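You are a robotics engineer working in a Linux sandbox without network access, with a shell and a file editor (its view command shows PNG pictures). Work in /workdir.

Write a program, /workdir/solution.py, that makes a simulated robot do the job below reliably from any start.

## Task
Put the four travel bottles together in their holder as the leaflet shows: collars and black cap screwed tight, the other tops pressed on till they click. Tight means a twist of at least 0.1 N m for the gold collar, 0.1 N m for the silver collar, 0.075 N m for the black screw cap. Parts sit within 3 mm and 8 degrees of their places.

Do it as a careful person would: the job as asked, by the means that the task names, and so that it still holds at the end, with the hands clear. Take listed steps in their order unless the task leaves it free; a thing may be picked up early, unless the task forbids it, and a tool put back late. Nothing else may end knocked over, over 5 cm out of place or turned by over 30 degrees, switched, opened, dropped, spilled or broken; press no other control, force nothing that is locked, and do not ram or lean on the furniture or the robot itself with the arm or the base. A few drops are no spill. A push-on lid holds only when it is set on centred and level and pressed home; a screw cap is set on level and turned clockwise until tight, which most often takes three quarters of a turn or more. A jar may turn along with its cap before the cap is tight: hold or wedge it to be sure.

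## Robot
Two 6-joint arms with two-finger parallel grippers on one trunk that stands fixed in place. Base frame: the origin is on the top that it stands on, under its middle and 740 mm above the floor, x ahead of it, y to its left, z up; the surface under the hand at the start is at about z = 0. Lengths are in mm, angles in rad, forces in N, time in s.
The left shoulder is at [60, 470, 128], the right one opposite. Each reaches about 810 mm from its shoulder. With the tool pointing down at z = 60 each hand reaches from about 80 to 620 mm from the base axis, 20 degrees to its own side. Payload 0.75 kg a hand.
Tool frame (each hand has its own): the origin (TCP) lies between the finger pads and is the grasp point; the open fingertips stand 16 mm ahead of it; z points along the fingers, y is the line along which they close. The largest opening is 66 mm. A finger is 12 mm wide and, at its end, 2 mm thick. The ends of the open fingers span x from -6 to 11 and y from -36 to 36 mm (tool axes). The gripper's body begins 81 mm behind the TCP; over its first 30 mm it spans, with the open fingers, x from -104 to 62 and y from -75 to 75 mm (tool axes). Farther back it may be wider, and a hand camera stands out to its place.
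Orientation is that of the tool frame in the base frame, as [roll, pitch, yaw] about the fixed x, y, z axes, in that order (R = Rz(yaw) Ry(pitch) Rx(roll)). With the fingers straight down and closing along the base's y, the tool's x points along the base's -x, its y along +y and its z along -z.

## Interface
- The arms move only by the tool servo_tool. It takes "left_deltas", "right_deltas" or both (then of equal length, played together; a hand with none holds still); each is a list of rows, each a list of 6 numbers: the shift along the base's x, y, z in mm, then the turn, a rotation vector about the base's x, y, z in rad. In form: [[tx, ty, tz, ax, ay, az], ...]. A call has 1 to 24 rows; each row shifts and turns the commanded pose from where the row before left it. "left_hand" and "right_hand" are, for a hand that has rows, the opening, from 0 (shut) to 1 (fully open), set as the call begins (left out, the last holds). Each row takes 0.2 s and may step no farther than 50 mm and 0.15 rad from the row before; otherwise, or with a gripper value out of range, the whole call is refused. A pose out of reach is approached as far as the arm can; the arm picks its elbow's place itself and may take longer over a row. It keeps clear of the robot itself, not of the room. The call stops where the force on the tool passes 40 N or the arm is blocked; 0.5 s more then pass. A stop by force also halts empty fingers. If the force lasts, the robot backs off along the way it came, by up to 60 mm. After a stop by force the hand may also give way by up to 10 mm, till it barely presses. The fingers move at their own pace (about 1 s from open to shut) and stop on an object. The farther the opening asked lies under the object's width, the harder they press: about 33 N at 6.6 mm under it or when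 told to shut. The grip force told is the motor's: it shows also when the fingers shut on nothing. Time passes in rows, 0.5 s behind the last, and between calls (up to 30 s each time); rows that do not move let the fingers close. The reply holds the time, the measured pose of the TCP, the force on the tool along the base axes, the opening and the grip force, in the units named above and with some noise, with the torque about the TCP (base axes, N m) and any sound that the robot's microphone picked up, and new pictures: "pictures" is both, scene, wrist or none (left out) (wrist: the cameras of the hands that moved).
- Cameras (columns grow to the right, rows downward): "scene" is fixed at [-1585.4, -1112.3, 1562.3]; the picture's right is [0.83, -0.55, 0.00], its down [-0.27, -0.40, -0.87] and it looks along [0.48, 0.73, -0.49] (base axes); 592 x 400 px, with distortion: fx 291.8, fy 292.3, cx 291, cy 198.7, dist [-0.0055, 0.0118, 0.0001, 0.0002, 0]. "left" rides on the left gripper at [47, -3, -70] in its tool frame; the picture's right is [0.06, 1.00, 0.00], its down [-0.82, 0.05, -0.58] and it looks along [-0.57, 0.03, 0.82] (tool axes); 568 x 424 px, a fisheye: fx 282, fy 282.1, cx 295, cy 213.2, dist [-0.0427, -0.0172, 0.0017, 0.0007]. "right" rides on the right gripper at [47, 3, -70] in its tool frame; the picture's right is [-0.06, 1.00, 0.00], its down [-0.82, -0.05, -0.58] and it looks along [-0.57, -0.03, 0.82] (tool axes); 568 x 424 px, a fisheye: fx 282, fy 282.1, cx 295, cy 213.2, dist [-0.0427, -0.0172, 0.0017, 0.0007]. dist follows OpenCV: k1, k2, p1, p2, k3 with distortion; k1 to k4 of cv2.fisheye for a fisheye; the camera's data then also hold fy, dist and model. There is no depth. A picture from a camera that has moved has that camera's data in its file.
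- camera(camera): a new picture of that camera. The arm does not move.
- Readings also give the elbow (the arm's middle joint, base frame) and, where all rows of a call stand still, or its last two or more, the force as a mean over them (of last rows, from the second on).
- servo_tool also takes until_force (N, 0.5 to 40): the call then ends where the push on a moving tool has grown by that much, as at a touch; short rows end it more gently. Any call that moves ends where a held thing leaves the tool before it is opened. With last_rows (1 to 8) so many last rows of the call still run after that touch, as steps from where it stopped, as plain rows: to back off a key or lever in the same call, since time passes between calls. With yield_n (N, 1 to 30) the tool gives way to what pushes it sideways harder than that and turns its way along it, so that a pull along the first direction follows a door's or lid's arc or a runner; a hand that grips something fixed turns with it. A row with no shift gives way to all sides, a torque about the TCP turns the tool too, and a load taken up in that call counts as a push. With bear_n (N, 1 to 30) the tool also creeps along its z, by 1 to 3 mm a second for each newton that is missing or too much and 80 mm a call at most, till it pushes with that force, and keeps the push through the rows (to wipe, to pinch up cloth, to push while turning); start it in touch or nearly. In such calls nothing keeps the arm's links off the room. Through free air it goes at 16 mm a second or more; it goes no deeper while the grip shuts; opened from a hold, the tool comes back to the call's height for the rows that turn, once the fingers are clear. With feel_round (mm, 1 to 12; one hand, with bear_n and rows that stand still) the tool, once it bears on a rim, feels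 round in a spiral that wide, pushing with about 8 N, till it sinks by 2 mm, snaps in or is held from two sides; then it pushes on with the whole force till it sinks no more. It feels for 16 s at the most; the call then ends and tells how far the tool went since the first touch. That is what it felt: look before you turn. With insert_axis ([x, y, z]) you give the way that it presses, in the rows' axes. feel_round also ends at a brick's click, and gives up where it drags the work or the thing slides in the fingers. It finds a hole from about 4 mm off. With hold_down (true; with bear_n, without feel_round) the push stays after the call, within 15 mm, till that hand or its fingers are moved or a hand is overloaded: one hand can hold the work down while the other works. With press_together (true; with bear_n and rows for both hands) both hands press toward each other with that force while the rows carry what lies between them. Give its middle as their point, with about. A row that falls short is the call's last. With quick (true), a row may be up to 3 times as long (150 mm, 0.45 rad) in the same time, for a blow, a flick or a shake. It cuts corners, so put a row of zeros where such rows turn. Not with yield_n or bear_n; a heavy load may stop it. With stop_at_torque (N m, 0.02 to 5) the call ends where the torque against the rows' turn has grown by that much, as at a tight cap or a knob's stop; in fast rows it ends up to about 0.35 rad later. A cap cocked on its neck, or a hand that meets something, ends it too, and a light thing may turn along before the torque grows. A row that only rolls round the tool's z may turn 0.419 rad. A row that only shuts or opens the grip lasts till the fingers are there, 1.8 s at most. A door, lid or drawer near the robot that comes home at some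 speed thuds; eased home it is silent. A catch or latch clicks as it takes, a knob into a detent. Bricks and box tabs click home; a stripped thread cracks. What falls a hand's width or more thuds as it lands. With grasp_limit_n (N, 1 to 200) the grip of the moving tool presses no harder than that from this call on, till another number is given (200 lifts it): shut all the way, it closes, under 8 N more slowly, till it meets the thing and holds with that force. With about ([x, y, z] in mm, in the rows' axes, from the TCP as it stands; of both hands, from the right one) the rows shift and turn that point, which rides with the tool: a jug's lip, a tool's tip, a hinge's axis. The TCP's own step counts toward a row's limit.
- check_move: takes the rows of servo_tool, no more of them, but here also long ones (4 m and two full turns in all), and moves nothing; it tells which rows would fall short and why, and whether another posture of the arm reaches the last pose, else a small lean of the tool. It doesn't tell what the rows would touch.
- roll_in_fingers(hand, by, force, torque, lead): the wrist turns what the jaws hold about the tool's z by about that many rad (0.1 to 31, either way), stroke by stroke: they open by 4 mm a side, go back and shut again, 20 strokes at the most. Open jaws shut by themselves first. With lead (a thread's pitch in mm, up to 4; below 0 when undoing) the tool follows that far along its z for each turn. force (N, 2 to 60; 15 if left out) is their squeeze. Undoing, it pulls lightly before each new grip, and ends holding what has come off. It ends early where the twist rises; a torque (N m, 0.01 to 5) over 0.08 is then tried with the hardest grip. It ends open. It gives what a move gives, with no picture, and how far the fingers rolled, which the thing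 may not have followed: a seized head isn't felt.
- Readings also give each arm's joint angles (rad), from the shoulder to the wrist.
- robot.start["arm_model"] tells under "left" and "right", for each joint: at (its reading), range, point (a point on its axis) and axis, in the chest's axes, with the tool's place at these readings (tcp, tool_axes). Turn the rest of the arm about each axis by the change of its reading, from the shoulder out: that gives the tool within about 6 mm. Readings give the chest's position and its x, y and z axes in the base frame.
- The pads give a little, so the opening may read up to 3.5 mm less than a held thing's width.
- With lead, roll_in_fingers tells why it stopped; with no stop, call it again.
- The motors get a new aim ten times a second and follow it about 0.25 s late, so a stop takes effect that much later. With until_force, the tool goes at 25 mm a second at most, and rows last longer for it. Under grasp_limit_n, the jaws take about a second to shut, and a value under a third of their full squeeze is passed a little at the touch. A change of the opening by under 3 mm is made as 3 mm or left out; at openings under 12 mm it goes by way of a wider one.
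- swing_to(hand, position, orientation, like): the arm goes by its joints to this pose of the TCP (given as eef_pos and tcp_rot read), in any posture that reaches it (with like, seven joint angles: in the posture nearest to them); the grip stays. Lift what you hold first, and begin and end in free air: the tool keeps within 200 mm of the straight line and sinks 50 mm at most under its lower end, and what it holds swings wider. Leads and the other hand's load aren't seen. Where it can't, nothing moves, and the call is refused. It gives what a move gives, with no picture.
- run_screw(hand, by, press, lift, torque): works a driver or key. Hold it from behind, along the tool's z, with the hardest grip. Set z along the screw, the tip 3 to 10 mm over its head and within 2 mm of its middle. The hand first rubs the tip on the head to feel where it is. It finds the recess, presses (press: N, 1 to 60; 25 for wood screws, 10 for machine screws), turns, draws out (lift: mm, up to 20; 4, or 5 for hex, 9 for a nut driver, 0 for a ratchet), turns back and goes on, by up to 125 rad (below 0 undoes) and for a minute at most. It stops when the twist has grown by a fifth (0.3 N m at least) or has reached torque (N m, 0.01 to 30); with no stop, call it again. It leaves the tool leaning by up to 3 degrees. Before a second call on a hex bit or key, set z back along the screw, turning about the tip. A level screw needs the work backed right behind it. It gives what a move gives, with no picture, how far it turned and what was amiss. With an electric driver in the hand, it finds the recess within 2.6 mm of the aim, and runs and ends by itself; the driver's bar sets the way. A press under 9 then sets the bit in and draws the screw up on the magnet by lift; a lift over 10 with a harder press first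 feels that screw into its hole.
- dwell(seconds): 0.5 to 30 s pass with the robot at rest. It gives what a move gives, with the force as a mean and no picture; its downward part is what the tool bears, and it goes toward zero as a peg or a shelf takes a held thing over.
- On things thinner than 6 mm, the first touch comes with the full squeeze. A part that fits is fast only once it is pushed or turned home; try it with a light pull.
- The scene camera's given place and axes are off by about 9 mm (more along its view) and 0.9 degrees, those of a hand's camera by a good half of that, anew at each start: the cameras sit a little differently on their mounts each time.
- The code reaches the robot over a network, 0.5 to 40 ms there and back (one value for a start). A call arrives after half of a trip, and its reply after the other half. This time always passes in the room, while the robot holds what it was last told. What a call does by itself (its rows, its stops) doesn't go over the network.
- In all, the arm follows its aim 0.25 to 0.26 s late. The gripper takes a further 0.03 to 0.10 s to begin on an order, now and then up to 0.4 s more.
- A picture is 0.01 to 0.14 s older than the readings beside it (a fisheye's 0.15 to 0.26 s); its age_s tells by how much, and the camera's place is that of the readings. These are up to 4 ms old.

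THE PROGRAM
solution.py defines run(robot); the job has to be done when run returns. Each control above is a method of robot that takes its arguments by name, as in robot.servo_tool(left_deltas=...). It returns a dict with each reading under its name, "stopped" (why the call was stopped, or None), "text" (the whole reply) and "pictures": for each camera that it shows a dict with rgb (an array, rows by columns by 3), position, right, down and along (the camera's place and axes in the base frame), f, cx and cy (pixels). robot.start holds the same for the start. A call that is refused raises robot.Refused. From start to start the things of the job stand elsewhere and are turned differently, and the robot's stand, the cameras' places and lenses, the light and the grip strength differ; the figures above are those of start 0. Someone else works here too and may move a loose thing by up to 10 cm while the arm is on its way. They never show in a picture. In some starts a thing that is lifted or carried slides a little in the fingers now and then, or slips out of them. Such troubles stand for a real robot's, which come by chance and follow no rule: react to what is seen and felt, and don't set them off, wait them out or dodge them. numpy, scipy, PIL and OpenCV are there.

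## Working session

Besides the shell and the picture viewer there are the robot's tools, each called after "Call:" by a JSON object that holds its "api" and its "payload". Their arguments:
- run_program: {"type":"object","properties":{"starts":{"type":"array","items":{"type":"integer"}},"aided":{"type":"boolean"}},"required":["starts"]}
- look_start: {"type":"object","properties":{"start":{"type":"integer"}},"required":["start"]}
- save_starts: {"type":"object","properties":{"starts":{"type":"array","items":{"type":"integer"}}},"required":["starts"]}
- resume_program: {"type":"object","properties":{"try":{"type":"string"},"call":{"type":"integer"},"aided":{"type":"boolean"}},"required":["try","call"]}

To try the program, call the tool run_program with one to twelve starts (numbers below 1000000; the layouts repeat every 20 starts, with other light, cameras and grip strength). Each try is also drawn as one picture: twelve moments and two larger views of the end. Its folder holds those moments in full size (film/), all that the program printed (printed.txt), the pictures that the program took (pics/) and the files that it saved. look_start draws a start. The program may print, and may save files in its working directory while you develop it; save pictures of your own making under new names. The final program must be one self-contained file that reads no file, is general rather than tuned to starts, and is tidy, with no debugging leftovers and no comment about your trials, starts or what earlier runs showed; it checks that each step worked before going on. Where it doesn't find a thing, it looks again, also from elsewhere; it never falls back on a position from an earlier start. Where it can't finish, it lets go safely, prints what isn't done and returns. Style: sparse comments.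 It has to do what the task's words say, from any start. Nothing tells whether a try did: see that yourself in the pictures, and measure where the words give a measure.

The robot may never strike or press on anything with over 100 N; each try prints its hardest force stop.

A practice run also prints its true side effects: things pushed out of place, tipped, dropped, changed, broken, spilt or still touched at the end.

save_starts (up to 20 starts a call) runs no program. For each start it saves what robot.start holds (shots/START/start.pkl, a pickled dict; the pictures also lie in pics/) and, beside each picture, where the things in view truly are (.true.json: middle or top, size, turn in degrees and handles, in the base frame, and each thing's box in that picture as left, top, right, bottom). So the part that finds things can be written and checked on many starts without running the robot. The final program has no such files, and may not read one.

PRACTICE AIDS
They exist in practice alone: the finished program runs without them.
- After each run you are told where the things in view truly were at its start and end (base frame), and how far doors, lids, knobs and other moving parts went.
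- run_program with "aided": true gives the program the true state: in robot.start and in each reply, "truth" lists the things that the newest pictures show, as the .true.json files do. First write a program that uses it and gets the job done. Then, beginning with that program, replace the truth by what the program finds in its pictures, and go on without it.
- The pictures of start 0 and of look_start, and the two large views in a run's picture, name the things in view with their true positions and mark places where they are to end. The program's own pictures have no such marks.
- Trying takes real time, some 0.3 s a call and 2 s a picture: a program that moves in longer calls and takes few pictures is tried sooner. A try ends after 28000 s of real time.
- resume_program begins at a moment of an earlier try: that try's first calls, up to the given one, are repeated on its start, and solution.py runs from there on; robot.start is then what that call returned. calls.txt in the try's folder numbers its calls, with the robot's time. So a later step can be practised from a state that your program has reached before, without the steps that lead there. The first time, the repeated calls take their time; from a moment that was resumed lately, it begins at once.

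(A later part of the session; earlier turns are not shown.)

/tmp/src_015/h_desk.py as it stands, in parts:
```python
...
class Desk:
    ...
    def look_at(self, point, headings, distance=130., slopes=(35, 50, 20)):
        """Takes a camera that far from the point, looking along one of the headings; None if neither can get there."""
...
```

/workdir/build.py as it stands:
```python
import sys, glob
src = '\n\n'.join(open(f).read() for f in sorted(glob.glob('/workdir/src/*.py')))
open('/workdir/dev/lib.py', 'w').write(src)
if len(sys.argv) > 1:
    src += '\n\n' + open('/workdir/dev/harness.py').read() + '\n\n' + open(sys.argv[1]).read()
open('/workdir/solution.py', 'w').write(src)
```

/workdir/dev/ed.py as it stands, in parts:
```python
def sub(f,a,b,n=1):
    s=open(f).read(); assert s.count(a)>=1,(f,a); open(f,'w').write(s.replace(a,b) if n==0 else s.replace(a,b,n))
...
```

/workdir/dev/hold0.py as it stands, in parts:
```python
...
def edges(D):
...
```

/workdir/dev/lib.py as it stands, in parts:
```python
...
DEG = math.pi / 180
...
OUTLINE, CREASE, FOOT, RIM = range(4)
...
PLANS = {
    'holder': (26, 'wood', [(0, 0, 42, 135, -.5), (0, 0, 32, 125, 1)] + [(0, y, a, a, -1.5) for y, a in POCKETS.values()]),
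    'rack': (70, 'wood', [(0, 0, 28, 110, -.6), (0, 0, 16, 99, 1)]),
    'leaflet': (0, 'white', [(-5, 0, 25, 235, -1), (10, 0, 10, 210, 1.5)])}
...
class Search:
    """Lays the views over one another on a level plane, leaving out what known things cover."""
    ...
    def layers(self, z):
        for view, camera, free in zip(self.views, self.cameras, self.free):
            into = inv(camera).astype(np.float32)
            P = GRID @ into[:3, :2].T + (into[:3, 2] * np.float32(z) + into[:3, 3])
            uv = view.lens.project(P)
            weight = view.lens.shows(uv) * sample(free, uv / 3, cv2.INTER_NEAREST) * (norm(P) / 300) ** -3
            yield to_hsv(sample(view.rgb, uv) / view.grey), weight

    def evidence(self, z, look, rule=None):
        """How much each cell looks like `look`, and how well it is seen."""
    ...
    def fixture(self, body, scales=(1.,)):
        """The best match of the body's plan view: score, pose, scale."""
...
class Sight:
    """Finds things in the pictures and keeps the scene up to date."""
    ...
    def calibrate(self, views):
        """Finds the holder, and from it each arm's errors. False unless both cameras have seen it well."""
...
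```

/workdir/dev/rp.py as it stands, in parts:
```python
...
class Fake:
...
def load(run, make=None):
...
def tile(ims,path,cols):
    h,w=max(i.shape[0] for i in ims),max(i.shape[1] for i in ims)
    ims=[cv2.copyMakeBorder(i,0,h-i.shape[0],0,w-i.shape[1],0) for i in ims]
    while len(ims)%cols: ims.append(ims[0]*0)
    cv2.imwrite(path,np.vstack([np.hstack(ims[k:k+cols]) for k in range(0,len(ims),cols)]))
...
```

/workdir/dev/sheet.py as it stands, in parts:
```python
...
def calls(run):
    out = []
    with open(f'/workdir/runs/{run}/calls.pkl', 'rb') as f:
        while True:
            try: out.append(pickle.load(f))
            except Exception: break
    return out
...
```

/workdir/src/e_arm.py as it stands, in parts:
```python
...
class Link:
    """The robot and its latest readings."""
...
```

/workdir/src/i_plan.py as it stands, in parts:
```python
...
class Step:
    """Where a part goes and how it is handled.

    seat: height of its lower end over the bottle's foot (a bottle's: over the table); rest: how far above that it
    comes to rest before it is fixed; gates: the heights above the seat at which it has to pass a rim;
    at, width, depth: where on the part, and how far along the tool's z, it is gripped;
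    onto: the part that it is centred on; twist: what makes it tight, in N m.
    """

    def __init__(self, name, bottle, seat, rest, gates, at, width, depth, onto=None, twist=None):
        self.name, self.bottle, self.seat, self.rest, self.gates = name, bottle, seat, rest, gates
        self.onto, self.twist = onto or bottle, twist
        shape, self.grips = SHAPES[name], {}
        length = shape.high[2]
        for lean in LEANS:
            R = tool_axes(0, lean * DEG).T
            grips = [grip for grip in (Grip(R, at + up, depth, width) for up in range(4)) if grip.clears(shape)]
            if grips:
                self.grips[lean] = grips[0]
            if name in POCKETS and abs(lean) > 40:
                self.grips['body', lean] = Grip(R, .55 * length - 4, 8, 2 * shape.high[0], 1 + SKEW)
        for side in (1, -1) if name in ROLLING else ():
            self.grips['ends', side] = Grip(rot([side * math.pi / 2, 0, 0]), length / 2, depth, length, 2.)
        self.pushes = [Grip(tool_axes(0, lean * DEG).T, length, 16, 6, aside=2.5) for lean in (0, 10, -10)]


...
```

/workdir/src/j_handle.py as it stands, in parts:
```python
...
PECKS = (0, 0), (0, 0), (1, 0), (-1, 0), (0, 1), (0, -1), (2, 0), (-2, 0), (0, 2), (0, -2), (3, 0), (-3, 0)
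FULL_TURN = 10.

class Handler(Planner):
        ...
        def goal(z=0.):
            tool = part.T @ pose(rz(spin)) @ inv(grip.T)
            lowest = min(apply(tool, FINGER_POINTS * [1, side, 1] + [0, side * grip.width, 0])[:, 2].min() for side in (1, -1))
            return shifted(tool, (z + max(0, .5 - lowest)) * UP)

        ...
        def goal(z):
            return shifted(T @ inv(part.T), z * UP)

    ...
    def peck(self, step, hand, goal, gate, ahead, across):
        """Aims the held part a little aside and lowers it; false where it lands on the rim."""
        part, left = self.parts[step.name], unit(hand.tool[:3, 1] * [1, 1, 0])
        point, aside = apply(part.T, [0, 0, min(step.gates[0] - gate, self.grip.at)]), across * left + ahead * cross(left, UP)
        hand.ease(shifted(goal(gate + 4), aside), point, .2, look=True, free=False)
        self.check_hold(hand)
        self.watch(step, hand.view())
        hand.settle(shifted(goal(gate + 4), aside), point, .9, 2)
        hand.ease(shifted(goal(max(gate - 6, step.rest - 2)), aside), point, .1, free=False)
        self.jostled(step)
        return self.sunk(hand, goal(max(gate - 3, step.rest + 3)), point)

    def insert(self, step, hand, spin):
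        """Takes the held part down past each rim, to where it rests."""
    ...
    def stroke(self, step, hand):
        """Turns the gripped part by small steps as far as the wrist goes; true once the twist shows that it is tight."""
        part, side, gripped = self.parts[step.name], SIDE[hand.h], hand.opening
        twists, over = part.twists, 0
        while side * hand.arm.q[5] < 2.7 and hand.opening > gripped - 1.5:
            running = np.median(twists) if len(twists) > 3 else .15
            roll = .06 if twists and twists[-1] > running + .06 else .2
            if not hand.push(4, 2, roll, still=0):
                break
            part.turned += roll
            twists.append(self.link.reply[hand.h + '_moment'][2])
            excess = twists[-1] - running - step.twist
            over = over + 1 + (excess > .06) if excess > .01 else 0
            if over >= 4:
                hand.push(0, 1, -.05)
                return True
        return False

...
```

```bash
cd /workdir && cat src/k_job.py dev/harness.py dev/m_job.py dev/rp.py; cat /tmp/a.py; cat dev/show.py dev/lg.py dev/tt.py dev/ed.py
```

```text
# ---------------------------------------------------------------- the job

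class Job(Handler):
    def check_end(self, part):
        """From afar a part's two ends can look alike: looks closely which is which."""
        if part.stance == LYING:
            headings = math.atan2(part.T[1, 2], part.T[0, 2]) + np.array([0, 180, 20, -20, 160, 200]) * DEG
            view = self.look_at(part.middle, headings, 125, (50, 35))
        else:
            view = self.look_at(part.middle, np.arange(-90, 91, 30) * DEG, 140, (35, 20))
        if view:
            self.observe(view)
            self.sight.tell_ends(view, part)
            if not self.observe(view, part)[0]:
                raise Lost(part)
            part.sure = True

    def seek(self, part):
        """Looks round where the part last was, and then everywhere."""
        views, stances = [], [part.usual] + [s for s in (UPRIGHT, LYING, INVERTED) if s != part.usual]
        for headings in ((-15, 0, 15), (-70, -50, -30), (30, 50, 70), None):
            if headings is None:
                views += self.survey()
            elif part.last is not None:
                view = self.look_at(part.last * [1, 1, 0], np.array(headings) * DEG, 240, (20, 35))
                if view:
                    self.observe(view)
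                    views.append(view)
            if views and self.sight.find(part, Search(self.scene, views), stances):
                return
        raise Trouble('not found')

    def fetch(self, step):
        part = self.parts[step.name]
        if part.name in ROLLING and not part.sure:
            self.check_end(part)
        lift = self.lift(part)
        self.take(step, *self.plan(step)).rise(lift, free=False)

    def deliver(self, step):
        part = self.parts[step.name]
        hand = self.hands[part.hand]
        self.check_hold(hand)
        place, spin = self.destination(step, self.grip.width, 8 * part.tries)
        if place.onward:
            part.sure, part.tries = part.sure and not part.tries, 0
            return self.set_down(part, hand, place.T @ pose(rz(spin)))
        part.tries += 1
        self.insert(step, hand, spin)
        if step.rest and not step.twist:
            part.fast = self.press(hand, (10, 16, 22) if hand.tool[2, 2] < -.98 else (), step.rest + 2)
        self.leave(step, hand)

    def screw(self, step):
        hand = self.take(step, *self.approach(step, [step.grips[0]], wound=True))
        self.parts[step.name].fast = self.stroke(step, hand)
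        self.leave(step, hand)

    def click(self, step):
        """Presses the part home with the fingertips."""
        self.link.heard = ''
        hand, goal = self.come_to(step, *self.approach(step, step.pushes), opening=step.pushes[0].width)
        hand.ease(goal(4))
        hand.settle(goal(4), height=2)
        hand.ease(goal(-1.5), speed=.1, free=False)
        self.parts[step.name].fast = self.press(hand, (10, 16, 22, 28, 33), step.rest + 6)
        hand.push(0, 1)
        self.leave(step, hand)

    def askew(self, step):
        return step.rest and self.base(step).T[2, 2] < math.cos(2.5 * DEG)

    def straighten(self, step):
        """Frees a bottle that has jammed aslant in its pocket, by its top."""
        part, bottle = self.parts[step.name], next(s for s in STEPS if s.name == step.bottle)
        hand = self.take(step, *self.approach(step, [step.grips[lean] for lean in (0, 15, -15)]))
        T = self.scene.placed(part)[0]
        level = pose(turn_onto(T[:3, 2], UP) @ T[:3, :3], self.target(bottle)[:3, 3] + step.seat * UP) @ inv(part.T)
        hand.ease(shifted(level, 3 * UP), free=False)
        hand.settle(shifted(level, 3 * UP))
        hand.ease(level, free=False)
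        for other in STEPS:
            if self.parts[other.name] in self.stack(step):
                self.seat(other)
        self.leave(step, hand)

    def recover(self, trouble):
        hand = self.hands[self.active]
        lost = trouble.part if isinstance(trouble, Lost) else None
        if hand.held and abs(hand.opening + 1 - self.grip.width) > 4:
            lost = hand.held
        if lost:
            lost.lose(self.scene.placed(lost)[0])
        if not hand.held:
            hand.grip(STROKE if hand.tool[2, 3] > 150 else hand.opening + 8)
        if isinstance(trouble, Blocked):
            hand.arm.run([hand.raised(hand.arm.q, 30)], .3, free=False)

    def carry_out(self, step):
        part, troubles, straightened = self.parts[step.name], 0, 0
        for _ in range(24):
            try:
                if part.T is None:
                    self.seek(part)
                elif part.hand:
                    self.deliver(step)
                elif part.on is not self.base(step):
                    self.fetch(step)
                elif step.rest and not part.fast:
                    self.screw(step) if step.twist else self.click(step)
                elif self.askew(step) and straightened < 2:
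                    straightened += 1
                    self.straighten(step)
                else:
                    return True
            except Trouble as trouble:
                troubles += 1
                self.recover(trouble)
                if troubles > 6:
                    break
        return False
import pickle as _pk, sys as _sys, time as _time, traceback as _tb
np.set_printoptions(precision=2, suppress=True, linewidth=220)
REC = None
class Rec:
    def __init__(s, robot):
        global REC; REC = s
        s._r = robot; s.touched = set(); s.start = robot.start; s.Refused = robot.Refused; s.f = open('calls.pkl', 'wb'); s.n = 0; s.truth = {}; s.last = robot.start; s.g = open('looks.pkl', 'wb'); s.ctl = open('ctl.txt', 'w', buffering=1)
        _pk.dump(('start', {}, robot.start), s.f)
        for t in robot.start.get('truth') or []: s.truth[t['name']] = t
    def __getattr__(s, name):
        def call(**k):
            r = getattr(s._r, name)(**k); s.n += 1
            _pk.dump((name, k, r), s.f); s.f.flush()
            for t in r.get('truth') or []:
                o = s.truth.get(t['name']); s.truth[t['name']] = t
                if o and t['name'] not in s.touched and norm(np.array(o['centre']) - t['centre']) > 4: print('   MOVED', s.n, t['name'], o['centre'], t['centre'], o['yaw'], t['yaw'], t['tilt'])
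            if 'time_s' in r: s.last = r
            if r.get('stopped'): print('   STOP', s.n, name, r['stopped'])
            for l in r.get('text', '').splitlines():
                if not l.startswith(('stop', 'time_s', 'left_', 'right_', 'chest', 'left joints', 'right joints')) and name != 'camera' and l.strip(): print('   TEXT', s.n, l[:300])
            return r
        return call
def log(*a): print(f'[{REC.n} {REC.last["time_s"]:.0f}s]', *a)
_follow = Arm.follow
def _f(s, path, free=True, **o):
    q0 = s.q; ok = _follow(s, path, free, **o)
    print(REC.n, s.h[0], len(path), int(free), 'mv', ((path[-1]-q0)*1e3).round().astype(int), 'err', ((s.q-path[-1])*1e3).round().astype(int), 'mm', twist_to(fk(s.h,path[-1]),fk(s.h,s.q))[:3].round(1), 'lead', (s.lead*1e3).round().astype(int), 'play', (s.play*1e3).round(1), file=REC.ctl)
    return ok
Arm.follow = _f
_view = Scene.view
def _v(s, h, p):
    v = _view(s, h, p); v.idx = REC.n; return v
Scene.view = _v
def note(scene, view, tag=''):
    _pk.dump((view.idx, view.h, tag, scene.x.copy(), dict(scene.seen_from), [(b.T, b.hand) for b in scene.bodies]), REC.g); REC.g.flush()
def harness(main):
    def run(robot):
        out = _sys.stdout; _sys.stdout = open('out.txt', 'w', buffering=1); t = _time.process_time()
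        try: main(Rec(robot))
        except Exception: _tb.print_exc(file=_sys.stdout); print(_tb.format_exc()[-600:], file=out)
        print('cpu', _time.process_time() - t); _sys.stdout = out
    return run
def dev_setup(d):
    """survey, then truth-assisted spots"""
    V = d.survey(); sg, sc = d.sight, d.scene; tr = REC.truth
    log('cal', sg.calibrate(V), sg.find_fixtures(V))
    if sg.rack.T is None:
        sc.put(sg.rack, pose(p=[tr['spray pump']['centre'][0], tr['spray pump']['centre'][1]-67.5+3, 0]), spread((5,5,0),(0,0,1.5)))
        print([round(sg.track(v, sg.rack, least=.4).quality,2) for v in sg.nearest(V, sg.rack.T[:3,3], 8)])
    if sg.leaflet.T is None: sc.put(sg.leaflet, pose(p=[tr['bottle leaflet']['centre'][0]-96.5, tr['bottle leaflet']['centre'][1], 0]), spread(0,0))
    d.room.unknown = [(Shape(box((-25,25),(-200,200),(0,130))), pose(p=[sg.rack.T[0,3]+320, -480, 0])), (Shape(box((700,800),(-900,900),(0,900))), np.eye(4))]
    for n, y in HOLES.items(): sc.put_on(d.parts[n], sg.rack, pose(p=[0, y, {'spray pump':8,'pipette':12,'glass stopper':28}[n]]), spread((1,1,.3),(1,1,0)))
    off = apply(sg.rack.T, [0,67.5,0])[:2] - tr['spray pump']['centre'][:2]
    for n, p in d.parts.items():
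        if n in HOLES: continue
        if n not in tr: print('no truth', n); continue
        s = sg.try_spot(p, V, [p.usual], np.array(tr[n]['centre'][:2]) + off*.7)
        print('   %-16s %.2f' % (n, s), None if p.T is None else p.middle - tr[n]['centre'])
    return V
def tr(n):
    t = REC.truth.get(n); return t and '(%g %g z%g yaw%g tilt%g)' % (*t['centre'][:2], t['foot_top_z'][0], t['yaw'], t['tilt'])
def ft(hand):
    r = hand.link.reply; return 'F%s M%s op %.1f %.0fN' % (np.round(r.get(hand.h + '_mean force', r[hand.h + '_ft_force'])).astype(int), np.array(r[hand.h + '_moment']), hand.opening, r[hand.h + '_finger_force'])

_pih = Scene.put_in_hand
def _p(s, b, h, n): REC.touched.add(b.name); return _pih(s, b, h, n)
Scene.put_in_hand = _p
def wrap(cls, name, before=None, after=None):
    f = getattr(cls, name)
    def g(s, *a, **k):
        if before: before(s, *a)
        r = f(s, *a, **k)
        if after: after(s, r, *a)
        return r
    setattr(cls, name, g)
def key(step, g): return [k for k, v in step.grips.items() if v is g][0]
def est(d, p):
    T = d.scene.placed(p)[0]; return '[%.0f %.0f z%.0f tilt%.0f]' % (*apply(T, p.shape.centre)[:2], T[2, 3], np.degrees(np.arccos(np.clip(T[2, 2], -1, 1))))
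def a_observe(d, r, view, *focus):
    note(d.scene, view, ','.join(p.name for p in focus))
    if focus and not all(r): log('    unseen', [p.name for p, k in zip(focus, r) if not k], [tr(p.name) for p, k in zip(focus, r) if not k])
    for p in focus:
        if p.hand:
            w = p.T[:3, 3] + d.grip.at * p.T[:3, 2] - (d.grip.T[:3, 3] + d.grip.at * d.grip.T[:3, 2]); a = np.degrees(norm(cross(p.T[:3, 2], d.grip.T[:3, 2])))
            t = REC.truth.get(p.name); T = d.scene.placed(p)[0]; e = np.degrees(np.arccos(np.clip(T[2, 2], -1, 1)))
            if norm(w) > 2.5 or a > 4 or abs(e - t['tilt']) > 3.5: log('    in hand off', w.round(1), '%.0fdeg' % a, est(d, p), tr(p.name))
def a_peck(d, r, step, hand, goal, gate, ahead, across):
    m = hand.miss(goal(0), PAD)
    if not r: log('   peck', gate, (ahead, across), 'z %.1f' % -m[2], ft(hand), tr(step.name), tr(step.bottle))
def a_leave(d, r, step, hand):
    p = d.parts[step.name]; log('  left', 'FAST' if p.fast else '', apply(inv(d.target(step)), p.T[:3, 3]).round(1), tr(step.name), tr(step.bottle))
def a_stroke(d, r, step, hand):
    tw = d.parts[step.name].twists; log('  stroke', r, len(tw), '%.1frad' % d.parts[step.name].turned, 'med %.2f' % np.median(tw), 'max %.2f' % max(tw[:-2] or [0]), np.array(tw[-5:]), ft(hand))
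wrap(Job, 'observe', after=a_observe); wrap(Job, 'peck', after=a_peck); wrap(Job, 'leave', after=a_leave); wrap(Job, 'stroke', after=a_stroke)
wrap(Job, 'take', before=lambda d, st, h, g, sp: log(st.name, 'take', h, key(st, g), est(d, d.parts[st.name]), tr(st.name)))
wrap(Job, 'set_down', after=lambda d, r, p, hand, T: log('  set down', est(d, p), tr(p.name)))
wrap(Job, 'press', after=lambda d, r, hand, *a: log('  press', r, ft(hand)))
wrap(Job, 'recover', before=lambda d, t: log('TROUBLE', repr(t), ft(d.hands[d.active])))
wrap(Job, 'seek', after=lambda d, r, p: log('  found', p.name, '%.2f' % p.score, est(d, p), tr(p.name)))
wrap(Job, 'check_end', before=lambda d, p: log('  end?', p.T[:2, 2]), after=lambda d, r, p: log('  end:', p.T[:2, 2]))
wrap(Job, 'click', before=lambda d, st: log(st.name, 'click', est(d, d.parts[st.name]), tr(st.name)))
wrap(Job, 'straighten', before=lambda d, st: log(st.name, 'straighten', est(d, d.base(st)), tr(st.bottle)))
def main(robot):
    d = Job(robot); V = dev_setup(d)
    for n in HOLES: d.parts[n].on = d.sight.rack
    for step in STEPS:
        if not d.carry_out(step):
            log('FAILED', step.name); break
    else: log('ALL DONE')
    d.use(OTHER[d.active])
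run = harness(main)
import sys, json, time, pickle; sys.path.insert(0,'/workdir/dev')
from lib import *
import lib
from sheet import calls, pics, zoom
np.set_printoptions(precision=2,suppress=True,linewidth=220)
class Fake:
    def __init__(s,start): s.start=start
def load(run, make=None):
    import os
    if os.path.exists(f'/workdir/runs/{run}/log.pkl'):
        d=pickle.load(open(f'/workdir/runs/{run}/log.pkl','rb')); R=[d['start']]+[e['r'] for e in d['log']]; off=-1
    else: R=[c[2] for c in calls(run)]; off=0
    link=Link(Fake(R[0]))
    B=make() if make else [Body('holder',HOLDER),Body('rack',RACK),Body('leaflet',LEAFLET)]+[Body(n,s) for n,s in SHAPES.items()]
    sc=Scene(link,B); V=[]; truth={}
    for i,r in enumerate(R):
        if 'time_s' in r: link.reply=r
        for t in r.get('truth') or []: truth.setdefault(t['name'],t)
        for h,p in r.get('pictures',{}).items():
            if h!='scene': v=sc.view(h,p); v.idx=i+off; v.truth={t['name']:t for t in r.get('truth') or []}; V.append(v)
    return sc,V,{b.name:b for b in B},truth
def draw(sc,view,bodies,z=3,box=None,gamma=1,fits=(),pad=14):
    pts=[]
    for b in bodies:
        if b.T is None: continue
        T=sc.relative(view,b)[0]; pts.append(outline(view.lens,b.shape,T,[] if b.shape is JAWS else sc.others(view,b),b.hand==view.h)[0])
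    pts=np.vstack(pts+[np.zeros((0,2))]); pts=np.array([567,423])-pts
    if box is None: box=(0,0,568,424)
    elif np.isscalar(box):
        c=(pts.min(0)+pts.max(0))/2 if len(pts) else np.array([284,212]); size=int(min(424,max(30,np.ptp(pts,axis=0).max()+2*pad))) if len(pts) else 424
        x=int(np.clip(c[0]-size/2,0,568-size)); y=int(np.clip(c[1]-size/2,0,424-size)); z=box/size; box=(x,y,x+size,y+size)
    im=zoom(dict(rgb=view.rgb),box,z,gamma,grid=0)
    for p in (pts-box[:2]+.5)*z-.5: cv2.circle(im,tuple((p*16).astype(int)),16,(0,255,0),-1,cv2.LINE_AA,4)
    cv2.putText(im,f'{view.idx}{view.h[0]}',(2,12),0,.45,(0,255,255),1)
    return im
def tile(ims,path,cols):
    h,w=max(i.shape[0] for i in ims),max(i.shape[1] for i in ims)
    ims=[cv2.copyMakeBorder(i,0,h-i.shape[0],0,w-i.shape[1],0) for i in ims]
    while len(ims)%cols: ims.append(ims[0]*0)
    cv2.imwrite(path,np.vstack([np.hstack(ims[k:k+cols]) for k in range(0,len(ims),cols)]))
def anchor(sc,V,B,verbose=False,jaws=True):
    holder=B['holder']; found=[]
    for v in V:
        s=Search(sc,[v]); score,T,scale=s.fixture(holder,(.92,1,1.08))
        if score<.3: 
            if verbose: print(v.idx,'score %.2f'%score)
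            continue
        C=s.cameras[0]; T=shifted(T,(C[:3,3]-T[:3,3]-26*UP)*(1-1/scale)); G=inv(C)@T
        f=Fit(v.lens,v.image(),HOLDER,G,spread(5,3),sc.others(v))
        if verbose: print(v.idx,'score %.2f'%score,T[:2,3],scale,'q %.2f n %d'%(f.quality,f.count))
        if f.quality>.6 and f.count>100: found.append((v,holder,f))
    sc.put(holder,pose(p=[*np.median([(sc.camera(v)[0]@f.T)[:2,3] for v,b,f in found],0),0]),spread((50,50,0),(0,0,5)))
    if jaws:
      for h in HANDS:
        for v in [v for v in V if v.h==h and v.openings[h]>65][:3]:
            T,H=sc.relative(v,sc.jaws[h]); f=sc.fit(v,v.image(),sc.jaws[h])
            if verbose: print('jaws',h,'q %.2f'%f.quality,f.count,twist_to(T,f.T)*[1,1,1,57,57,57])
            if f.quality>.5: sc.absorb(v,sc.jaws[h],f)
    P=sc.P.copy()
    for v,b,f in found:
        soft=np.linalg.inv(np.eye(6)+f.information@spread(1,1.5)); f.information,f.pull=soft@f.information,soft@f.pull; sc.absorb(v,b,f)
    for k in range(2):
        found=[(v,holder,sc.fit(v,v.image(),holder,spread(1,.3))) for v in V]
        found=[x for x in found if x[2].quality>.6 and x[2].count>60]
        sc.P=P.copy()
        for v,b,f in found: sc.absorb(v,b,f)
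    return found
from scipy.spatial import cKDTree
def shape_rates(make,p,free,eps=.01):
    base=make(p); E=base.edges; out=[]
    for k in free:
        q=np.array(p,float); q[k]+=eps; F=make(q).edges
        key=lambda X:np.c_[X[:,:3],3*abs(X[:,3:6])]
        j=cKDTree(key(F)).query(key(E))[1]; d=F[j,:3]-E[:,:3]; d-=F[j,3:6]*(d*F[j,3:6]).sum(1)[:,None]
        d[norm(d)>5*eps]=0; out.append(d/eps)
    return base,np.stack(out,-1)
def fit_rows(view,shape,f,others):
    uv,n,J,rows,inner=outline(view.lens,shape,f.T,others)
    assert len(rows)==len(f.rows)
    return J,rows,inner,n
def draw_fit(view,f,size=560,gamma=1,pad=10):
    uv=np.array([567,423])-f.uv; c=(uv.min(0)+uv.max(0))/2; s=int(min(424,max(30,np.ptp(uv,axis=0).max()+2*pad)))
    x=int(np.clip(c[0]-s/2,0,568-s)); y=int(np.clip(c[1]-s/2,0,424-s)); z=size/s
    im=zoom(dict(rgb=view.rgb),(x,y,x+s,y+s),z,gamma,grid=0)
    for p,g in zip((uv-(x,y)+.5)*z-.5,f.found): cv2.circle(im,tuple((p*16).astype(int)),18,(0,255,0) if g>.4 else (0,0,255),-1,cv2.LINE_AA,4)
    cv2.putText(im,f'{view.idx}{view.h[0]} q{f.quality:.2f}',(2,12),0,.45,(0,255,255),1)
    return im
def load2(run):
    S=[]
    import os
    if os.path.exists(f'/workdir/runs/{run}/log.pkl'):
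        d=pickle.load(open(f'/workdir/runs/{run}/log.pkl','rb')); R=[d['start']]+[e['r'] for e in d['log']]; off=-1
    else: R=[c[2] for c in calls(run)]; off=0
    link=Link(Fake(R[0])); sg=Sight(link); sc=sg.scene; V=[]; truth={}
    for i,r in enumerate(R):
        if 'time_s' in r: link.reply=r
        for t in r.get('truth') or []: truth.setdefault(t['name'],t)
        for h,p in r.get('pictures',{}).items():
            if h!='scene': v=sc.view(h,p); v.idx=i+off; v.truth={t['name']:t for t in r.get('truth') or []}; V.append(v)
    return sg,V,truth
def looks(run):
    out=[]
    with open(f'/workdir/runs/{run}/looks.pkl','rb') as f:
        while True:
            try: out.append(pickle.load(f))
            except Exception: break
    return out
def set_state(sc,L):
    sc.x=L[3].copy(); sc.seen_from=dict(L[4])
    for b,(T,h) in zip(sc.bodies,L[5]): b.T,b.hand=T,h
import sys; sys.path.insert(0,'/workdir/dev')
from rp import *
for s in sys.argv[1:]:
    sg,V,tr=load2(f'007_start{s}'); t=time.time()
    print(s,sg.calibrate(V),sg.find_fixtures(V),'%.1fs'%(time.time()-t),end=' ')
    if sg.rack.T is not None: print('rack',apply(sg.rack.T,[0,67.5,0])[:2]-tr['spray pump']['centre'][:2],end=' ')
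    if sg.leaflet.T is not None: print('leaf',apply(sg.leaflet.T,[96.5,0,0])[:2]-tr['bottle leaflet']['centre'][:2],np.degrees(rotvec(sg.leaflet.T[:3,:3])[2]).round(1),tr['bottle leaflet']['yaw']+90)
    for n,y in HOLES.items():
        p=sg.parts[n]; sg.scene.put_on(p,sg.rack,pose(p=[0,y,tr[n]['foot_top_z'][0]]),spread(.5,1))
    se=Search(sg.scene,V)
    for n,p in sg.parts.items():
        if n in HOLES: continue
        t=time.time(); ok=sg.find(p,se,[p.usual])
        if not ok: print('   ',n,'NOT FOUND'); continue
        ax=p.T[:3,2] if p.usual else p.T[:3,0]; dy=(np.degrees(np.arctan2(ax[1],ax[0]))-tr[n]['yaw'])
        print('    %-16s %.2f'%(n,p.score),p.middle-tr[n]['centre'],'%.0f'%((dy+45)%90-45 if p.square else dy%360 if p.usual else 0),'%.1fs'%(time.time()-t))
    pickle.dump((sg,V,tr),open(f'/tmp/sg{s}.pkl','wb'))
"""show.py run idx,idx,... size cols [names] [pad]: overlays of the noted state"""
import sys; sys.path.insert(0,'/workdir/dev')
from rp import *
ims=[]
for run,ids in zip(sys.argv[1].split('+'),sys.argv[2].split('+')):
    sg,V,tr=load2(run); sc=sg.scene; byi={(v.idx,v.h):v for v in V}; LL=looks(run); B={b.name:b for b in sc.bodies}
    for i in map(int,ids.split(',')):
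        L=[L for L in LL if L[0]==i]; v=[v for v in V if v.idx>=i][0]; i=v.idx; L=[L for L in LL if L[0]==i]
        if not L: ims.append(zoom(dict(rgb=v.rgb),(150,90,410,350),int(sys.argv[3])/260,.8,grid=0)); continue
        L=L[-1]; set_state(sc,L); names=(sys.argv[5] if len(sys.argv)>5 and sys.argv[5] else L[2]).split(',')
        ims.append(draw(sc,byi[L[0],L[1]],[B[n] for n in names if n in B],box=int(sys.argv[3]),pad=int(sys.argv[6]) if len(sys.argv)>6 else 25,gamma=.8))
tile(ims,'/tmp/o.png',int(sys.argv[4]))
"""lg.py run [from] [to] [all]: compact log"""
import sys,re
run=sys.argv[1]; a=int(sys.argv[2]) if len(sys.argv)>2 else 0; b=int(sys.argv[3]) if len(sys.argv)>3 else 9999; full=len(sys.argv)>4
n=0; last=None; rep=0
for l in open(f'/workdir/runs/{run}/out.txt'):
    l=l.rstrip(); m=re.match(r'\[(\d+) \d+s\]|\s+(?:MOVED|STOP|TEXT) (\d+)',l)
    if m: n=int(m.group(1) or m.group(2))
    if not a<=n<=b or 'perfume' in l or re.match(r'   [a-z]',l): continue
    if not full and 'unseen' in l: continue
    kind=re.sub(r'[-\d.\s]+','',l)[:14]
    rep=rep+1 if kind==last else 0; last=kind
    if rep>1 and not full: continue
    l=re.sub(r' \d+s\]',']',l); l=re.sub(r' M\[[^\]]*\]','',l) if not full else l
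    print(re.sub(r'\s+',' ',l).replace('servo_tool stopped ','').replace('; the commanded pose is now the measured one','').replace(' (the readings are from after the stop)','')[:170])
"""tt.py run from to name,name: truth trace"""
import sys; sys.path.insert(0,'/workdir/dev')
from sheet import calls
import numpy as np
run,a,b=sys.argv[1],int(sys.argv[2]),int(sys.argv[3]); names=sys.argv[4].split(',')
last=None
for i,(n,k,r) in enumerate(calls(run)):
    if not a<=i<=b: continue
    T={t['name']:t for t in r.get('truth') or []}
    s=' '.join('(%g %g z%g y%g t%g)'%(*T[n]['centre'][:2],T[n]['foot_top_z'][0],T[n]['yaw'],T[n]['tilt']) if n in T else '-' for n in names)
    h='left' if 'left_deltas' in k else 'right'
    hd=[l for l in r.get('text','').splitlines() if l.startswith('heard')]
    if (T and s!=last) or hd or len(sys.argv)>5: print(i,h[0],np.array(r.get(h+'_eef_pos',[])),np.round(r.get(h+'_ft_force',[])).astype(int),r.get(h+'_opening'),s if T else '',*hd)
    if T: last=s
def sub(f,a,b,n=1):
    s=open(f).read(); assert s.count(a)>=1,(f,a); open(f,'w').write(s.replace(a,b) if n==0 else s.replace(a,b,n))
def cut(f,a,b,new):
    s=open(f).read(); i=s.index(a); j=s.index(b,i) if b else len(s); open(f,'w').write(s[:i]+new+s[j:])
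```

```bash
cd /workdir && cat dev/m_exp3.py && python build.py dev/m_job.py && python dev/lg.py 017_start7 0 140 | head -50; ls runs | tail -30; cat dev/sheet.py
```

```text
def wrap(cls, name, before=None, after=None):
    f = getattr(cls, name)
    def g(s, *a, **k):
        if before: before(s, *a)
        r = f(s, *a, **k)
        if after: after(s, r, *a)
        return r
    setattr(cls, name, g)
def key(step, g): return [k for k, v in step.grips.items() if v is g][0]
def est(d, p):
    T = d.scene.placed(p)[0]; return '[%.0f %.0f z%.0f tilt%.0f]' % (*apply(T, p.shape.centre)[:2], T[2, 3], np.degrees(np.arccos(np.clip(T[2, 2], -1, 1))))
def a_observe(d, r, view, *focus):
    note(d.scene, view, ','.join(p.name for p in focus))
    if focus and not all(r): log('    unseen', [p.name for p, k in zip(focus, r) if not k], [tr(p.name) for p, k in zip(focus, r) if not k])
    for p in focus:
        if p.hand:
            w = p.T[:3, 3] + d.grip.at * p.T[:3, 2] - (d.grip.T[:3, 3] + d.grip.at * d.grip.T[:3, 2]); a = np.degrees(norm(cross(p.T[:3, 2], d.grip.T[:3, 2])))
            t = REC.truth.get(p.name); T = d.scene.placed(p)[0]; e = np.degrees(np.arccos(np.clip(T[2, 2], -1, 1)))
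            if norm(w) > 2.5 or a > 4 or abs(e - t['tilt']) > 3.5: log('    in hand off', w.round(1), '%.0fdeg' % a, est(d, p), tr(p.name))
def a_peck(d, r, step, hand, goal, gate, ahead, across):
    m = hand.miss(goal(0), PAD)
    if not r: log('   peck', gate, (ahead, across), 'z %.1f' % -m[2], ft(hand), tr(step.name), tr(step.bottle))
def a_leave(d, r, step, hand):
    p = d.parts[step.name]; log('  left', 'FAST' if p.fast else '', apply(inv(d.target(step)), p.T[:3, 3]).round(1), tr(step.name), tr(step.bottle))
def a_stroke(d, r, step, hand):
    tw = d.parts[step.name].twists; log('  stroke', r, len(tw), '%.1frad' % d.parts[step.name].turned, 'med %.2f' % np.median(tw), 'max %.2f' % max(tw[:-2] or [0]), np.array(tw[-5:]), ft(hand))
wrap(Job, 'observe', after=a_observe); wrap(Job, 'peck', after=a_peck); wrap(Job, 'leave', after=a_leave); wrap(Job, 'stroke', after=a_stroke)
wrap(Job, 'take', before=lambda d, st, h, g, sp: log(st.name, 'take', h, key(st, g), est(d, d.parts[st.name]), tr(st.name)))
wrap(Job, 'set_down', after=lambda d, r, p, hand, T: log('  set down', est(d, p), tr(p.name)))
wrap(Job, 'press', after=lambda d, r, hand, *a: log('  press', r, ft(hand)))
wrap(Job, 'recover', before=lambda d, t: log('TROUBLE', repr(t), ft(d.hands[d.active])))
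wrap(Job, 'seek', after=lambda d, r, p: log('  found', p.name, '%.2f' % p.score, est(d, p), tr(p.name)))
wrap(Job, 'check_end', before=lambda d, p: log('  end?', p.T[:2, 2]), after=lambda d, r, p: log('  end:', p.T[:2, 2]))
wrap(Job, 'click', before=lambda d, st: log(st.name, 'click', est(d, d.parts[st.name]), tr(st.name)))
wrap(Job, 'straighten', before=lambda d, st: log(st.name, 'straighten', est(d, d.base(st)), tr(st.bottle)))

def stroke(self, step, hand):
    part, side = self.parts[step.name], SIDE[hand.h]
    while side * hand.arm.q[5] < 2.7:
        late = part.turned > 9.0
        roll = .06 if late else .2
        if not hand.push(4, 2, roll, still=0, pictures='wrist' if late else 'none'): break
        part.turned += roll; part.twists.append(self.link.reply[hand.h + '_moment'][2])
        if late: log('%.2f q6 %.0f' % (part.turned, np.degrees(side*hand.arm.q[5])), 'Mz', part.twists[-1], hand.opening, 'z %.1f' % hand.tool[2,3], tr(step.name), tr(step.bottle))
        if part.turned > 10.9: hand.push(0, 1, -.05); return True
    return False
Job.stroke = stroke
def main(robot):
    d = Job(robot); V = dev_setup(d)
    for n in HOLES: d.parts[n].on = d.sight.rack
    for step in STEPS:
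        if step.name in ('roller bottle', 'roller ball', 'black screw cap'):
            if not d.carry_out(step): log('FAILED', step.name); break
run = harness(main)
[18] cal True True
[18] roller bottle take left 15 [181 309 z-0 tilt0] (179 307 z0 yaw-55 tilt0)
[30] left [ 0. -0.6 0. ] (290 -64 z8 yaw-91 tilt0) None
[30] end? [-0.53 -0.85]
[32] end: [0.52 0.85]
[32] roller ball take right 90 [409 -92 z7 tilt90] (406 -94 z0 yaw-123 tilt90)
[44] set down [199 -250 z7 tilt90] (196 -250 z-3 yaw44 tilt90)
[44] roller ball take right 52 [199 -250 z7 tilt90] (196 -250 z-3 yaw44 tilt90)
[52] in hand off [-0.3 0.1 0.5] 0deg [295 -65 z100 tilt0] (292 -66 z100 yaw32 tilt180)
[53] in hand off [-0.1 0.1 0.4] 0deg [293 -64 z85 tilt1] (290 -64 z84 yaw31 tilt179)
[55] peck 8 (0, 0) z 5.1 F[-5 -3 13] op 12.0 28N (290 -63 z79 yaw31 tilt179) (290 -63 z8 yaw-89 tilt0)
[56] in hand off [-0.1 0.1 0.3] 1deg [292 -64 z83 tilt1] (289 -64 z82 yaw31 tilt179)
[59] peck 8 (0, 0) z 5.3 F[ 2 4 13] op 12.0 28N (290 -64 z79 yaw32 tilt180) (290 -64 z8 yaw-88 tilt1)
[60] in hand off [-0.1 0.2 0.1] 1deg [291 -63 z83 tilt0] (289 -63 z84 yaw32 tilt179)
[64] press False F[8 6 8] op 12.0 28N
[67] left [-0.1 0. 2.3] (290 -63 z79 yaw32 tilt179) (290 -63 z8 yaw-88 tilt0)
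[67] roller ball click [292 -62 z76 tilt0] (290 -63 z79 yaw32 tilt179)
 MOVED 72 blue cap [387.0, -195.0, 17.0] [394.0, -204.0, 17.0] 100.0 -85.0 90
 STOP 72 in row 4 (right hand): the force on the tool passed its limit at 40 N
[72] press False F[-2 -4 -4] op 6.1 0N
 MOVED 73 blue cap [394.0, -204.0, 17.0] [395.0, -178.0, 17.0] -85.0 89.0 90
 MOVED 74 blue cap [395.0, -178.0, 17.0] [396.0, -170.0, 17.0] 89.0 89.0 90
[75] TROUBLE Lost('not where it was') F[ 5 10 1] op 65.7 0N
[77] found roller ball 0.77 [397 -83 z7 tilt90] (393 -84 z-2 yaw32 tilt90)
[77] end? [ 0.51 -0.86]
[78] end: [ 0.54 -0.84]
[78] roller ball take right 52 [396 -83 z7 tilt90] (393 -84 z-2 yaw32 tilt90)
[89] press False F[4 4 7] op 12.2 28N
[92] left [-0.1 -0. 0. ] (290 -63 z75 yaw-165 tilt0) (290 -63 z8 yaw-90 tilt0)
[92] roller ball click [292 -62 z74 tilt0] (290 -63 z75 yaw-165 tilt0)
 TEXT 98 heard: snap
[98] press True F[ 1 0 19] op 6.9 1N
[100] left FAST [-0. 0. 0.] (290 -63 z74 yaw-166 tilt0) (290 -63 z8 yaw-90 tilt0)
[100] end? [0.1 0.99]
[100] end: [0.1 0.99]
[100] black screw cap take right ('ends', -1) [241 -43 z11 tilt90] (239 -43 z0 yaw84 tilt90)
[112] set down [179 4 z11 tilt90] (176 3 z-1 yaw-45 tilt90)
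[112] end? [0.71 0.71]
[114] end: [0.71 0.71]
[114] black screw cap take left -60 [179 4 z11 tilt90] (176 3 z-1 yaw-45 tilt90)
[133] left [0. 0. 4.5] (290 -63 z76 yaw54 tilt0) (290 -63 z8 yaw-90 tilt0)
[133] black screw cap take right 0 [293 -63 z76 tilt0] (290 -63 z76 yaw54 tilt0)
007_start9
008_start0
008_start11
008_start14
008_start2
009_start0
009_start14
010_start0
010_start14
011_start0
012_start0
013_start0
014_start0
014_start14
015_start0
015_start1
015_start12
015_start14
015_start17
015_start7
016_start12
016_start2
016_start28
016_start3
016_start4
016_start5
016_start6
016_start7
017_start6
017_start7
import pickle, sys, numpy as np, cv2
def shots(run):
    L = pickle.load(open(f'/workdir/runs/{run}/log.pkl','rb'))['log']
    out = []
    for i, e in enumerate(L):
        for c, p in e['r'].get('pictures', {}).items():
            out.append((i, e['tag'], c, p, e))
    return out
def sheet(items, path, cols=3, crop=None, zoom=1):
    ims = []
    for i, tag, c, p, e in items:
        im = np.ascontiguousarray(p['rgb'][::-1, ::-1, ::-1])
        if crop: im = im[crop[1]:crop[3], crop[0]:crop[2]]
        im = cv2.resize(im, None, fx=zoom, fy=zoom, interpolation=cv2.INTER_CUBIC)
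        cv2.putText(im, f'{i} {tag} {c}', (4, 14), 0, .5, (0, 255, 255), 1)
        ims.append(im)
    while len(ims) % cols: ims.append(np.zeros_like(ims[0]))
    cv2.imwrite(path, np.vstack([np.hstack(ims[k:k+cols]) for k in range(0, len(ims), cols)]))
def zoom(p, box, z, gamma=1., grid=20, flip=True):
    """crop in the 180-degree rotated picture; grid labels are rotated-picture pixels"""
    im = np.ascontiguousarray(p['rgb'][::-1, ::-1, ::-1] if flip else p['rgb'][..., ::-1])
    x0, y0, x1, y1 = box
    im = cv2.resize((255*(im[y0:y1, x0:x1]/255.)**gamma).astype('u1'), None, fx=z, fy=z, interpolation=cv2.INTER_CUBIC)
    if grid:
        for x in range(-(-x0//grid)*grid, x1, grid):
            for y in range(-(-y0//grid)*grid, y1, grid):
                cv2.circle(im, (int((x-x0+.5)*z), int((y-y0+.5)*z)), 1, (255, 0, 0), -1)
            cv2.putText(im, str(x), (int((x-x0)*z)-10, 10), 0, .35, (0, 0, 255), 1)
        for y in range(-(-y0//grid)*grid, y1, grid): cv2.putText(im, str(y), (0, int((y-y0)*z)+4), 0, .35, (0, 0, 255), 1)
    return im
def calls(run):
    out = []
    with open(f'/workdir/runs/{run}/calls.pkl', 'rb') as f:
        while True:
            try: out.append(pickle.load(f))
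            except Exception: break
    return out
def pics(run):
    out = []; last = None
    for i, (name, k, r) in enumerate(calls(run)):
        if 'time_s' in r: last = r
        for c, p in r.get('pictures', {}).items():
            if c != 'scene': out.append((i, '', c, p, dict(r=r, last=last)))
    return out
```

```bash
cd /workdir && for s in 2 3 4 5 6 7 12 28; do echo "== $s"; grep -E "end\?|end:" runs/016_start$s/out.txt | cut -c1-60 | paste - - | head -8; done; ls shots | head -30
```

```text
== 2
[327 531s]   end? [-0.69 -0.73]	[330 541s]   end: [-0.69 -0.72]
[502 818s]   end? [-0.54  0.84]	[504 827s]   end: [-0.54  0.84]
[517 858s]   end? [ 0. -1.]	[519 865s]   end: [ 0. -1.]
== 3
[358 587s]   end? [-0.9   0.44]	[359 591s]   end: [-0.9   0.43]
[538 853s]   end? [-0.98 -0.2 ]	[540 860s]   end: [-0.98 -0.19]
== 4
[357 573s]   end? [-0.29  0.96]	[359 582s]   end: [ 0.3  -0.96]
[500 804s]   end? [-0.81  0.58]	[501 806s]   end: [-0.81  0.58]
== 5
[424 672s]   end? [-0.85  0.53]	[426 680s]   end: [ 0.85 -0.52]
[573 908s]   end? [-0.97  0.23]	[573 908s]   end: [-0.97  0.23]
[588 943s]   end? [0.01 1.  ]	[589 946s]   end: [-0.01 -1.  ]
== 6
[370 585s]   end? [-0.09 -1.  ]	[372 594s]   end: [-0.09 -1.  ]
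[530 838s]   end? [ 0.76 -0.65]	[531 842s]   end: [ 0.76 -0.65]
[605 952s]   end? [ 0.02 -1.  ]	[606 953s]   end: [ 0.02 -1.  ]
== 7
[343 565s]   end? [-0.1 -1. ]	[343 565s]   end: [-0.1 -1. ]
[358 599s]   end? [-0.  1.]	[360 608s]   end: [ 0. -1.]
[715 1155s]   end? [-0.98 -0.18]	[718 1166s]   end: [-0.98 -0.17]
== 12
[351 556s]   end? [-0.78 -0.62]	[352 560s]   end: [-0.78 -0.62]
[523 795s]   end? [0.99 0.15]	[525 803s]   end: [0.99 0.15]
== 28
[364 626s]   end? [0.49 0.87]	[367 637s]   end: [0.49 0.87]
[530 882s]   end? [-0.98 -0.21]	[532 890s]   end: [-0.98 -0.21]
0
1
10
11
12
13
14
15
16
17
18
19
2
3
4
5
6
7
8
9
```

```bash
cd /workdir && rm -f /tmp/o.png && python dev/show.py 017_start7 32,34,35,52,53,78,80,81 330 4 "roller ball" 14
```

```text
(no output)
```

View /tmp/o.png

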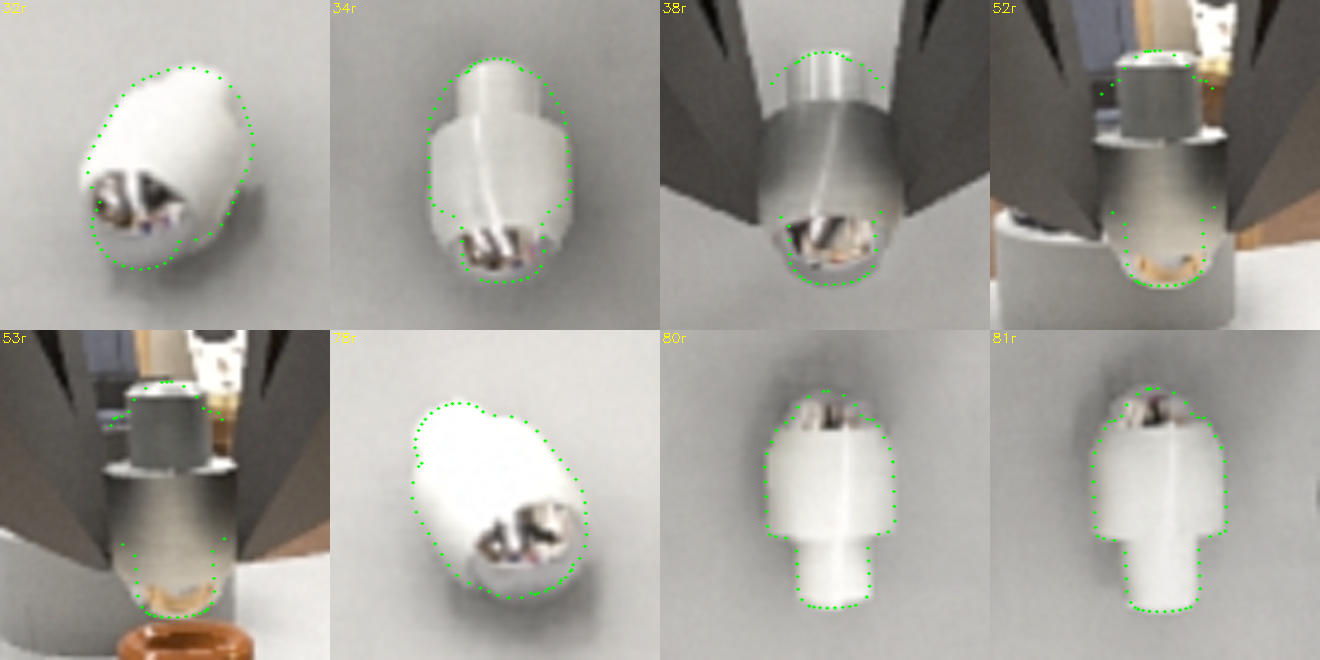

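```bash
cd /workdir && cp -r src /tmp/src_017 && python - <<'E'
import sys; sys.path.insert(0,'dev')
from ed import *
sub('src/k_job.py',"""            headings = math.atan2(part.T[1, 2], part.T[0, 2]) + np.array([0, 180, 20, -20, 160, 200]) * DEG
            view = self.look_at(part.middle, headings, 125, (50, 35))""",
"""            mouth = (part.shape.edges[:, 13] == RIM).any()
            headings = math.atan2(part.T[1, 2], part.T[0, 2]) + (np.array([0, 180, 20, -20, 160, 200]) + 90 * (not mouth)) * DEG
            view = self.look_at(part.middle, headings, 125, (50, 35) if mouth else (20, 35, 10))""")
sub('src/j_handle.py',"goal(max(gate - 6, step.rest - 2))","goal(max(gate - 7, step.rest - 2))")
sub('src/j_handle.py',"goal(max(gate - 3, step.rest + 3))","goal(max(gate - 4, step.rest + 3))")
E
ls runs | grep -E "^00[0-7]" | tr '\n' ' '; grep -n "def look_at" -A8 src/h_desk.py | head -12
```

```text
002_start0 003_start0 004_start0 004_start2 004_start7 005_start0 006_start0 007_start0 007_start1 007_start2 007_start3 007_start4 007_start5 007_start6 007_start7 007_start8 007_start9 44:    def look_at(self, point, headings, distance=130., slopes=(35, 50, 20)):
45-        """Takes a camera that far from the point, looking along one of the headings; None if neither can get there."""
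46-        best = np.inf, None, None
47-        for h in HANDS:
48-            for heading in headings:
49-                for k, slope in enumerate(slopes):
50-                    for aside in (0, -20, 20):
51-                        sightline = tool_axes(heading, slope * DEG)[:, 2]
52-                        R = tool_axes(heading + aside * DEG, (slope - 25) * DEG)
```

```bash
cd /workdir && python - <<'E'
import sys,re; sys.path.insert(0,'dev')
from ed import *
for f in ('src/i_plan.py','src/j_handle.py','src/k_job.py'):
    s=open(f).read()
    s=re.sub(r'twist=\.\d+\)','screwed=True)',s)
    s=s.replace('onto=None, twist=None','onto=None, screwed=False').replace('self.onto, self.twist = onto or bottle, twist','self.onto, self.screwed = onto or bottle, screwed')
    s=s.replace('running - step.twist','running - TIGHT').replace('step.twist','step.screwed').replace('; twist: what makes it tight, in N m.','.')
    s=s.replace('FULL_TURN = 10.','FULL_TURN, TIGHT = 10., .1')
    open(f,'w').write(s)
E
cat dev/m_survey.py; python build.py dev/m_survey.py; cat > /tmp/r.py <<'E'
import sys; sys.path.insert(0,'/workdir/dev')
from rp import *
import sheet
def load3(run,n=19):
    R=[]
    with open(f'/workdir/runs/{run}/calls.pkl','rb') as f:
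        for i in range(60):
            try: R.append(pickle.load(f)[2])
            except Exception: break
    link=Link(Fake(R[0])); sg=Sight(link); sc=sg.scene; V=[]; truth={}
    for i,r in enumerate(R):
        if 'time_s' in r: link.reply=r
        for t in r.get('truth') or []: truth.setdefault(t['name'],t)
        for h,p in r.get('pictures',{}).items():
            if h!='scene' and i: v=sc.view(h,p); v.idx=i; V.append(v)
        if len(V)>=16: break
    return sg,V,truth
if __name__=='__main__':
  ims=[]
  for run in sys.argv[1:]:
    sg,V,tr=load3(run); print(run,len(V),sg.calibrate(V),sg.holder.T[:2,3])
    se=Search(sg.scene,V); z,look,_=PLANS['rack']
    like,seen=se.evidence(z,look,brightest); score,T,_=se.fixture(sg.rack); print(score,T[:2,3],tr['spray pump']['centre'])
    im=np.dstack([like,like,seen])[::-1,::-1]; ims.append((im*255).astype('u1'))
    tot=0;w=0
    for hsv,weight in se.layers(z): tot=tot+cv2.cvtColor(hsv,cv2.COLOR_HSV2BGR)*weight[...,None]; w=w+weight[...,None]
    ims.append(np.clip(tot/(w+1e-3)*170,0,255).astype('u1')[::-1,::-1].copy())
  tile([cv2.resize(i,None,fx=1.5,fy=1.5) for i in ims],'/tmp/o.png',2)
E
rm -f /tmp/o.png; python /tmp/r.py 016_start6 016_start12 016_start2
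```

```text
SURVEY = [(250,-110,230,25,0),(300,-20,210,55,15),(170,-60,200,0,20),(400,-130,220,10,0),(470,-300,220,0,10),(400,-430,220,-15,0),(260,-380,220,0,-5),(140,-240,220,20,-12)]
PARK=(230,-520,260,-10,0)
def station(h,s):
    x,y,z,hd,t=s; return ik(h,pose(tool_axes(SIDE[h]*hd*DEG,t*DEG),[x,SIDE[h]*y,z]))
def main(robot):
    link=Link(robot); arms={h:Arm(link,h) for h in HANDS}
    arms['left'].swing(station('left',PARK))
    for h in ('right','left'):
        a=arms[h]
        for s in SURVEY:
            g=station(h,s); a.swing(g,still=2,pictures='wrist'); print(h,s,(a.q-g)*1e3,'sag',a.sag*1e3)
        a.swing(station(h,PARK))
run=harness(main)
016_start6 16 True [241.71 -83.94]
0.57406646 [ 279. -372.] [300.0, -303.0, 51.0]
016_start12 16 True [236.87 -79.48]
0.5479275 [ 273. -363.] [300.0, -303.0, 51.0]
016_start2 16 True [236.45  16.76]
0.53476423 [ 273. -273.] [300.0, -203.0, 51.0]
```

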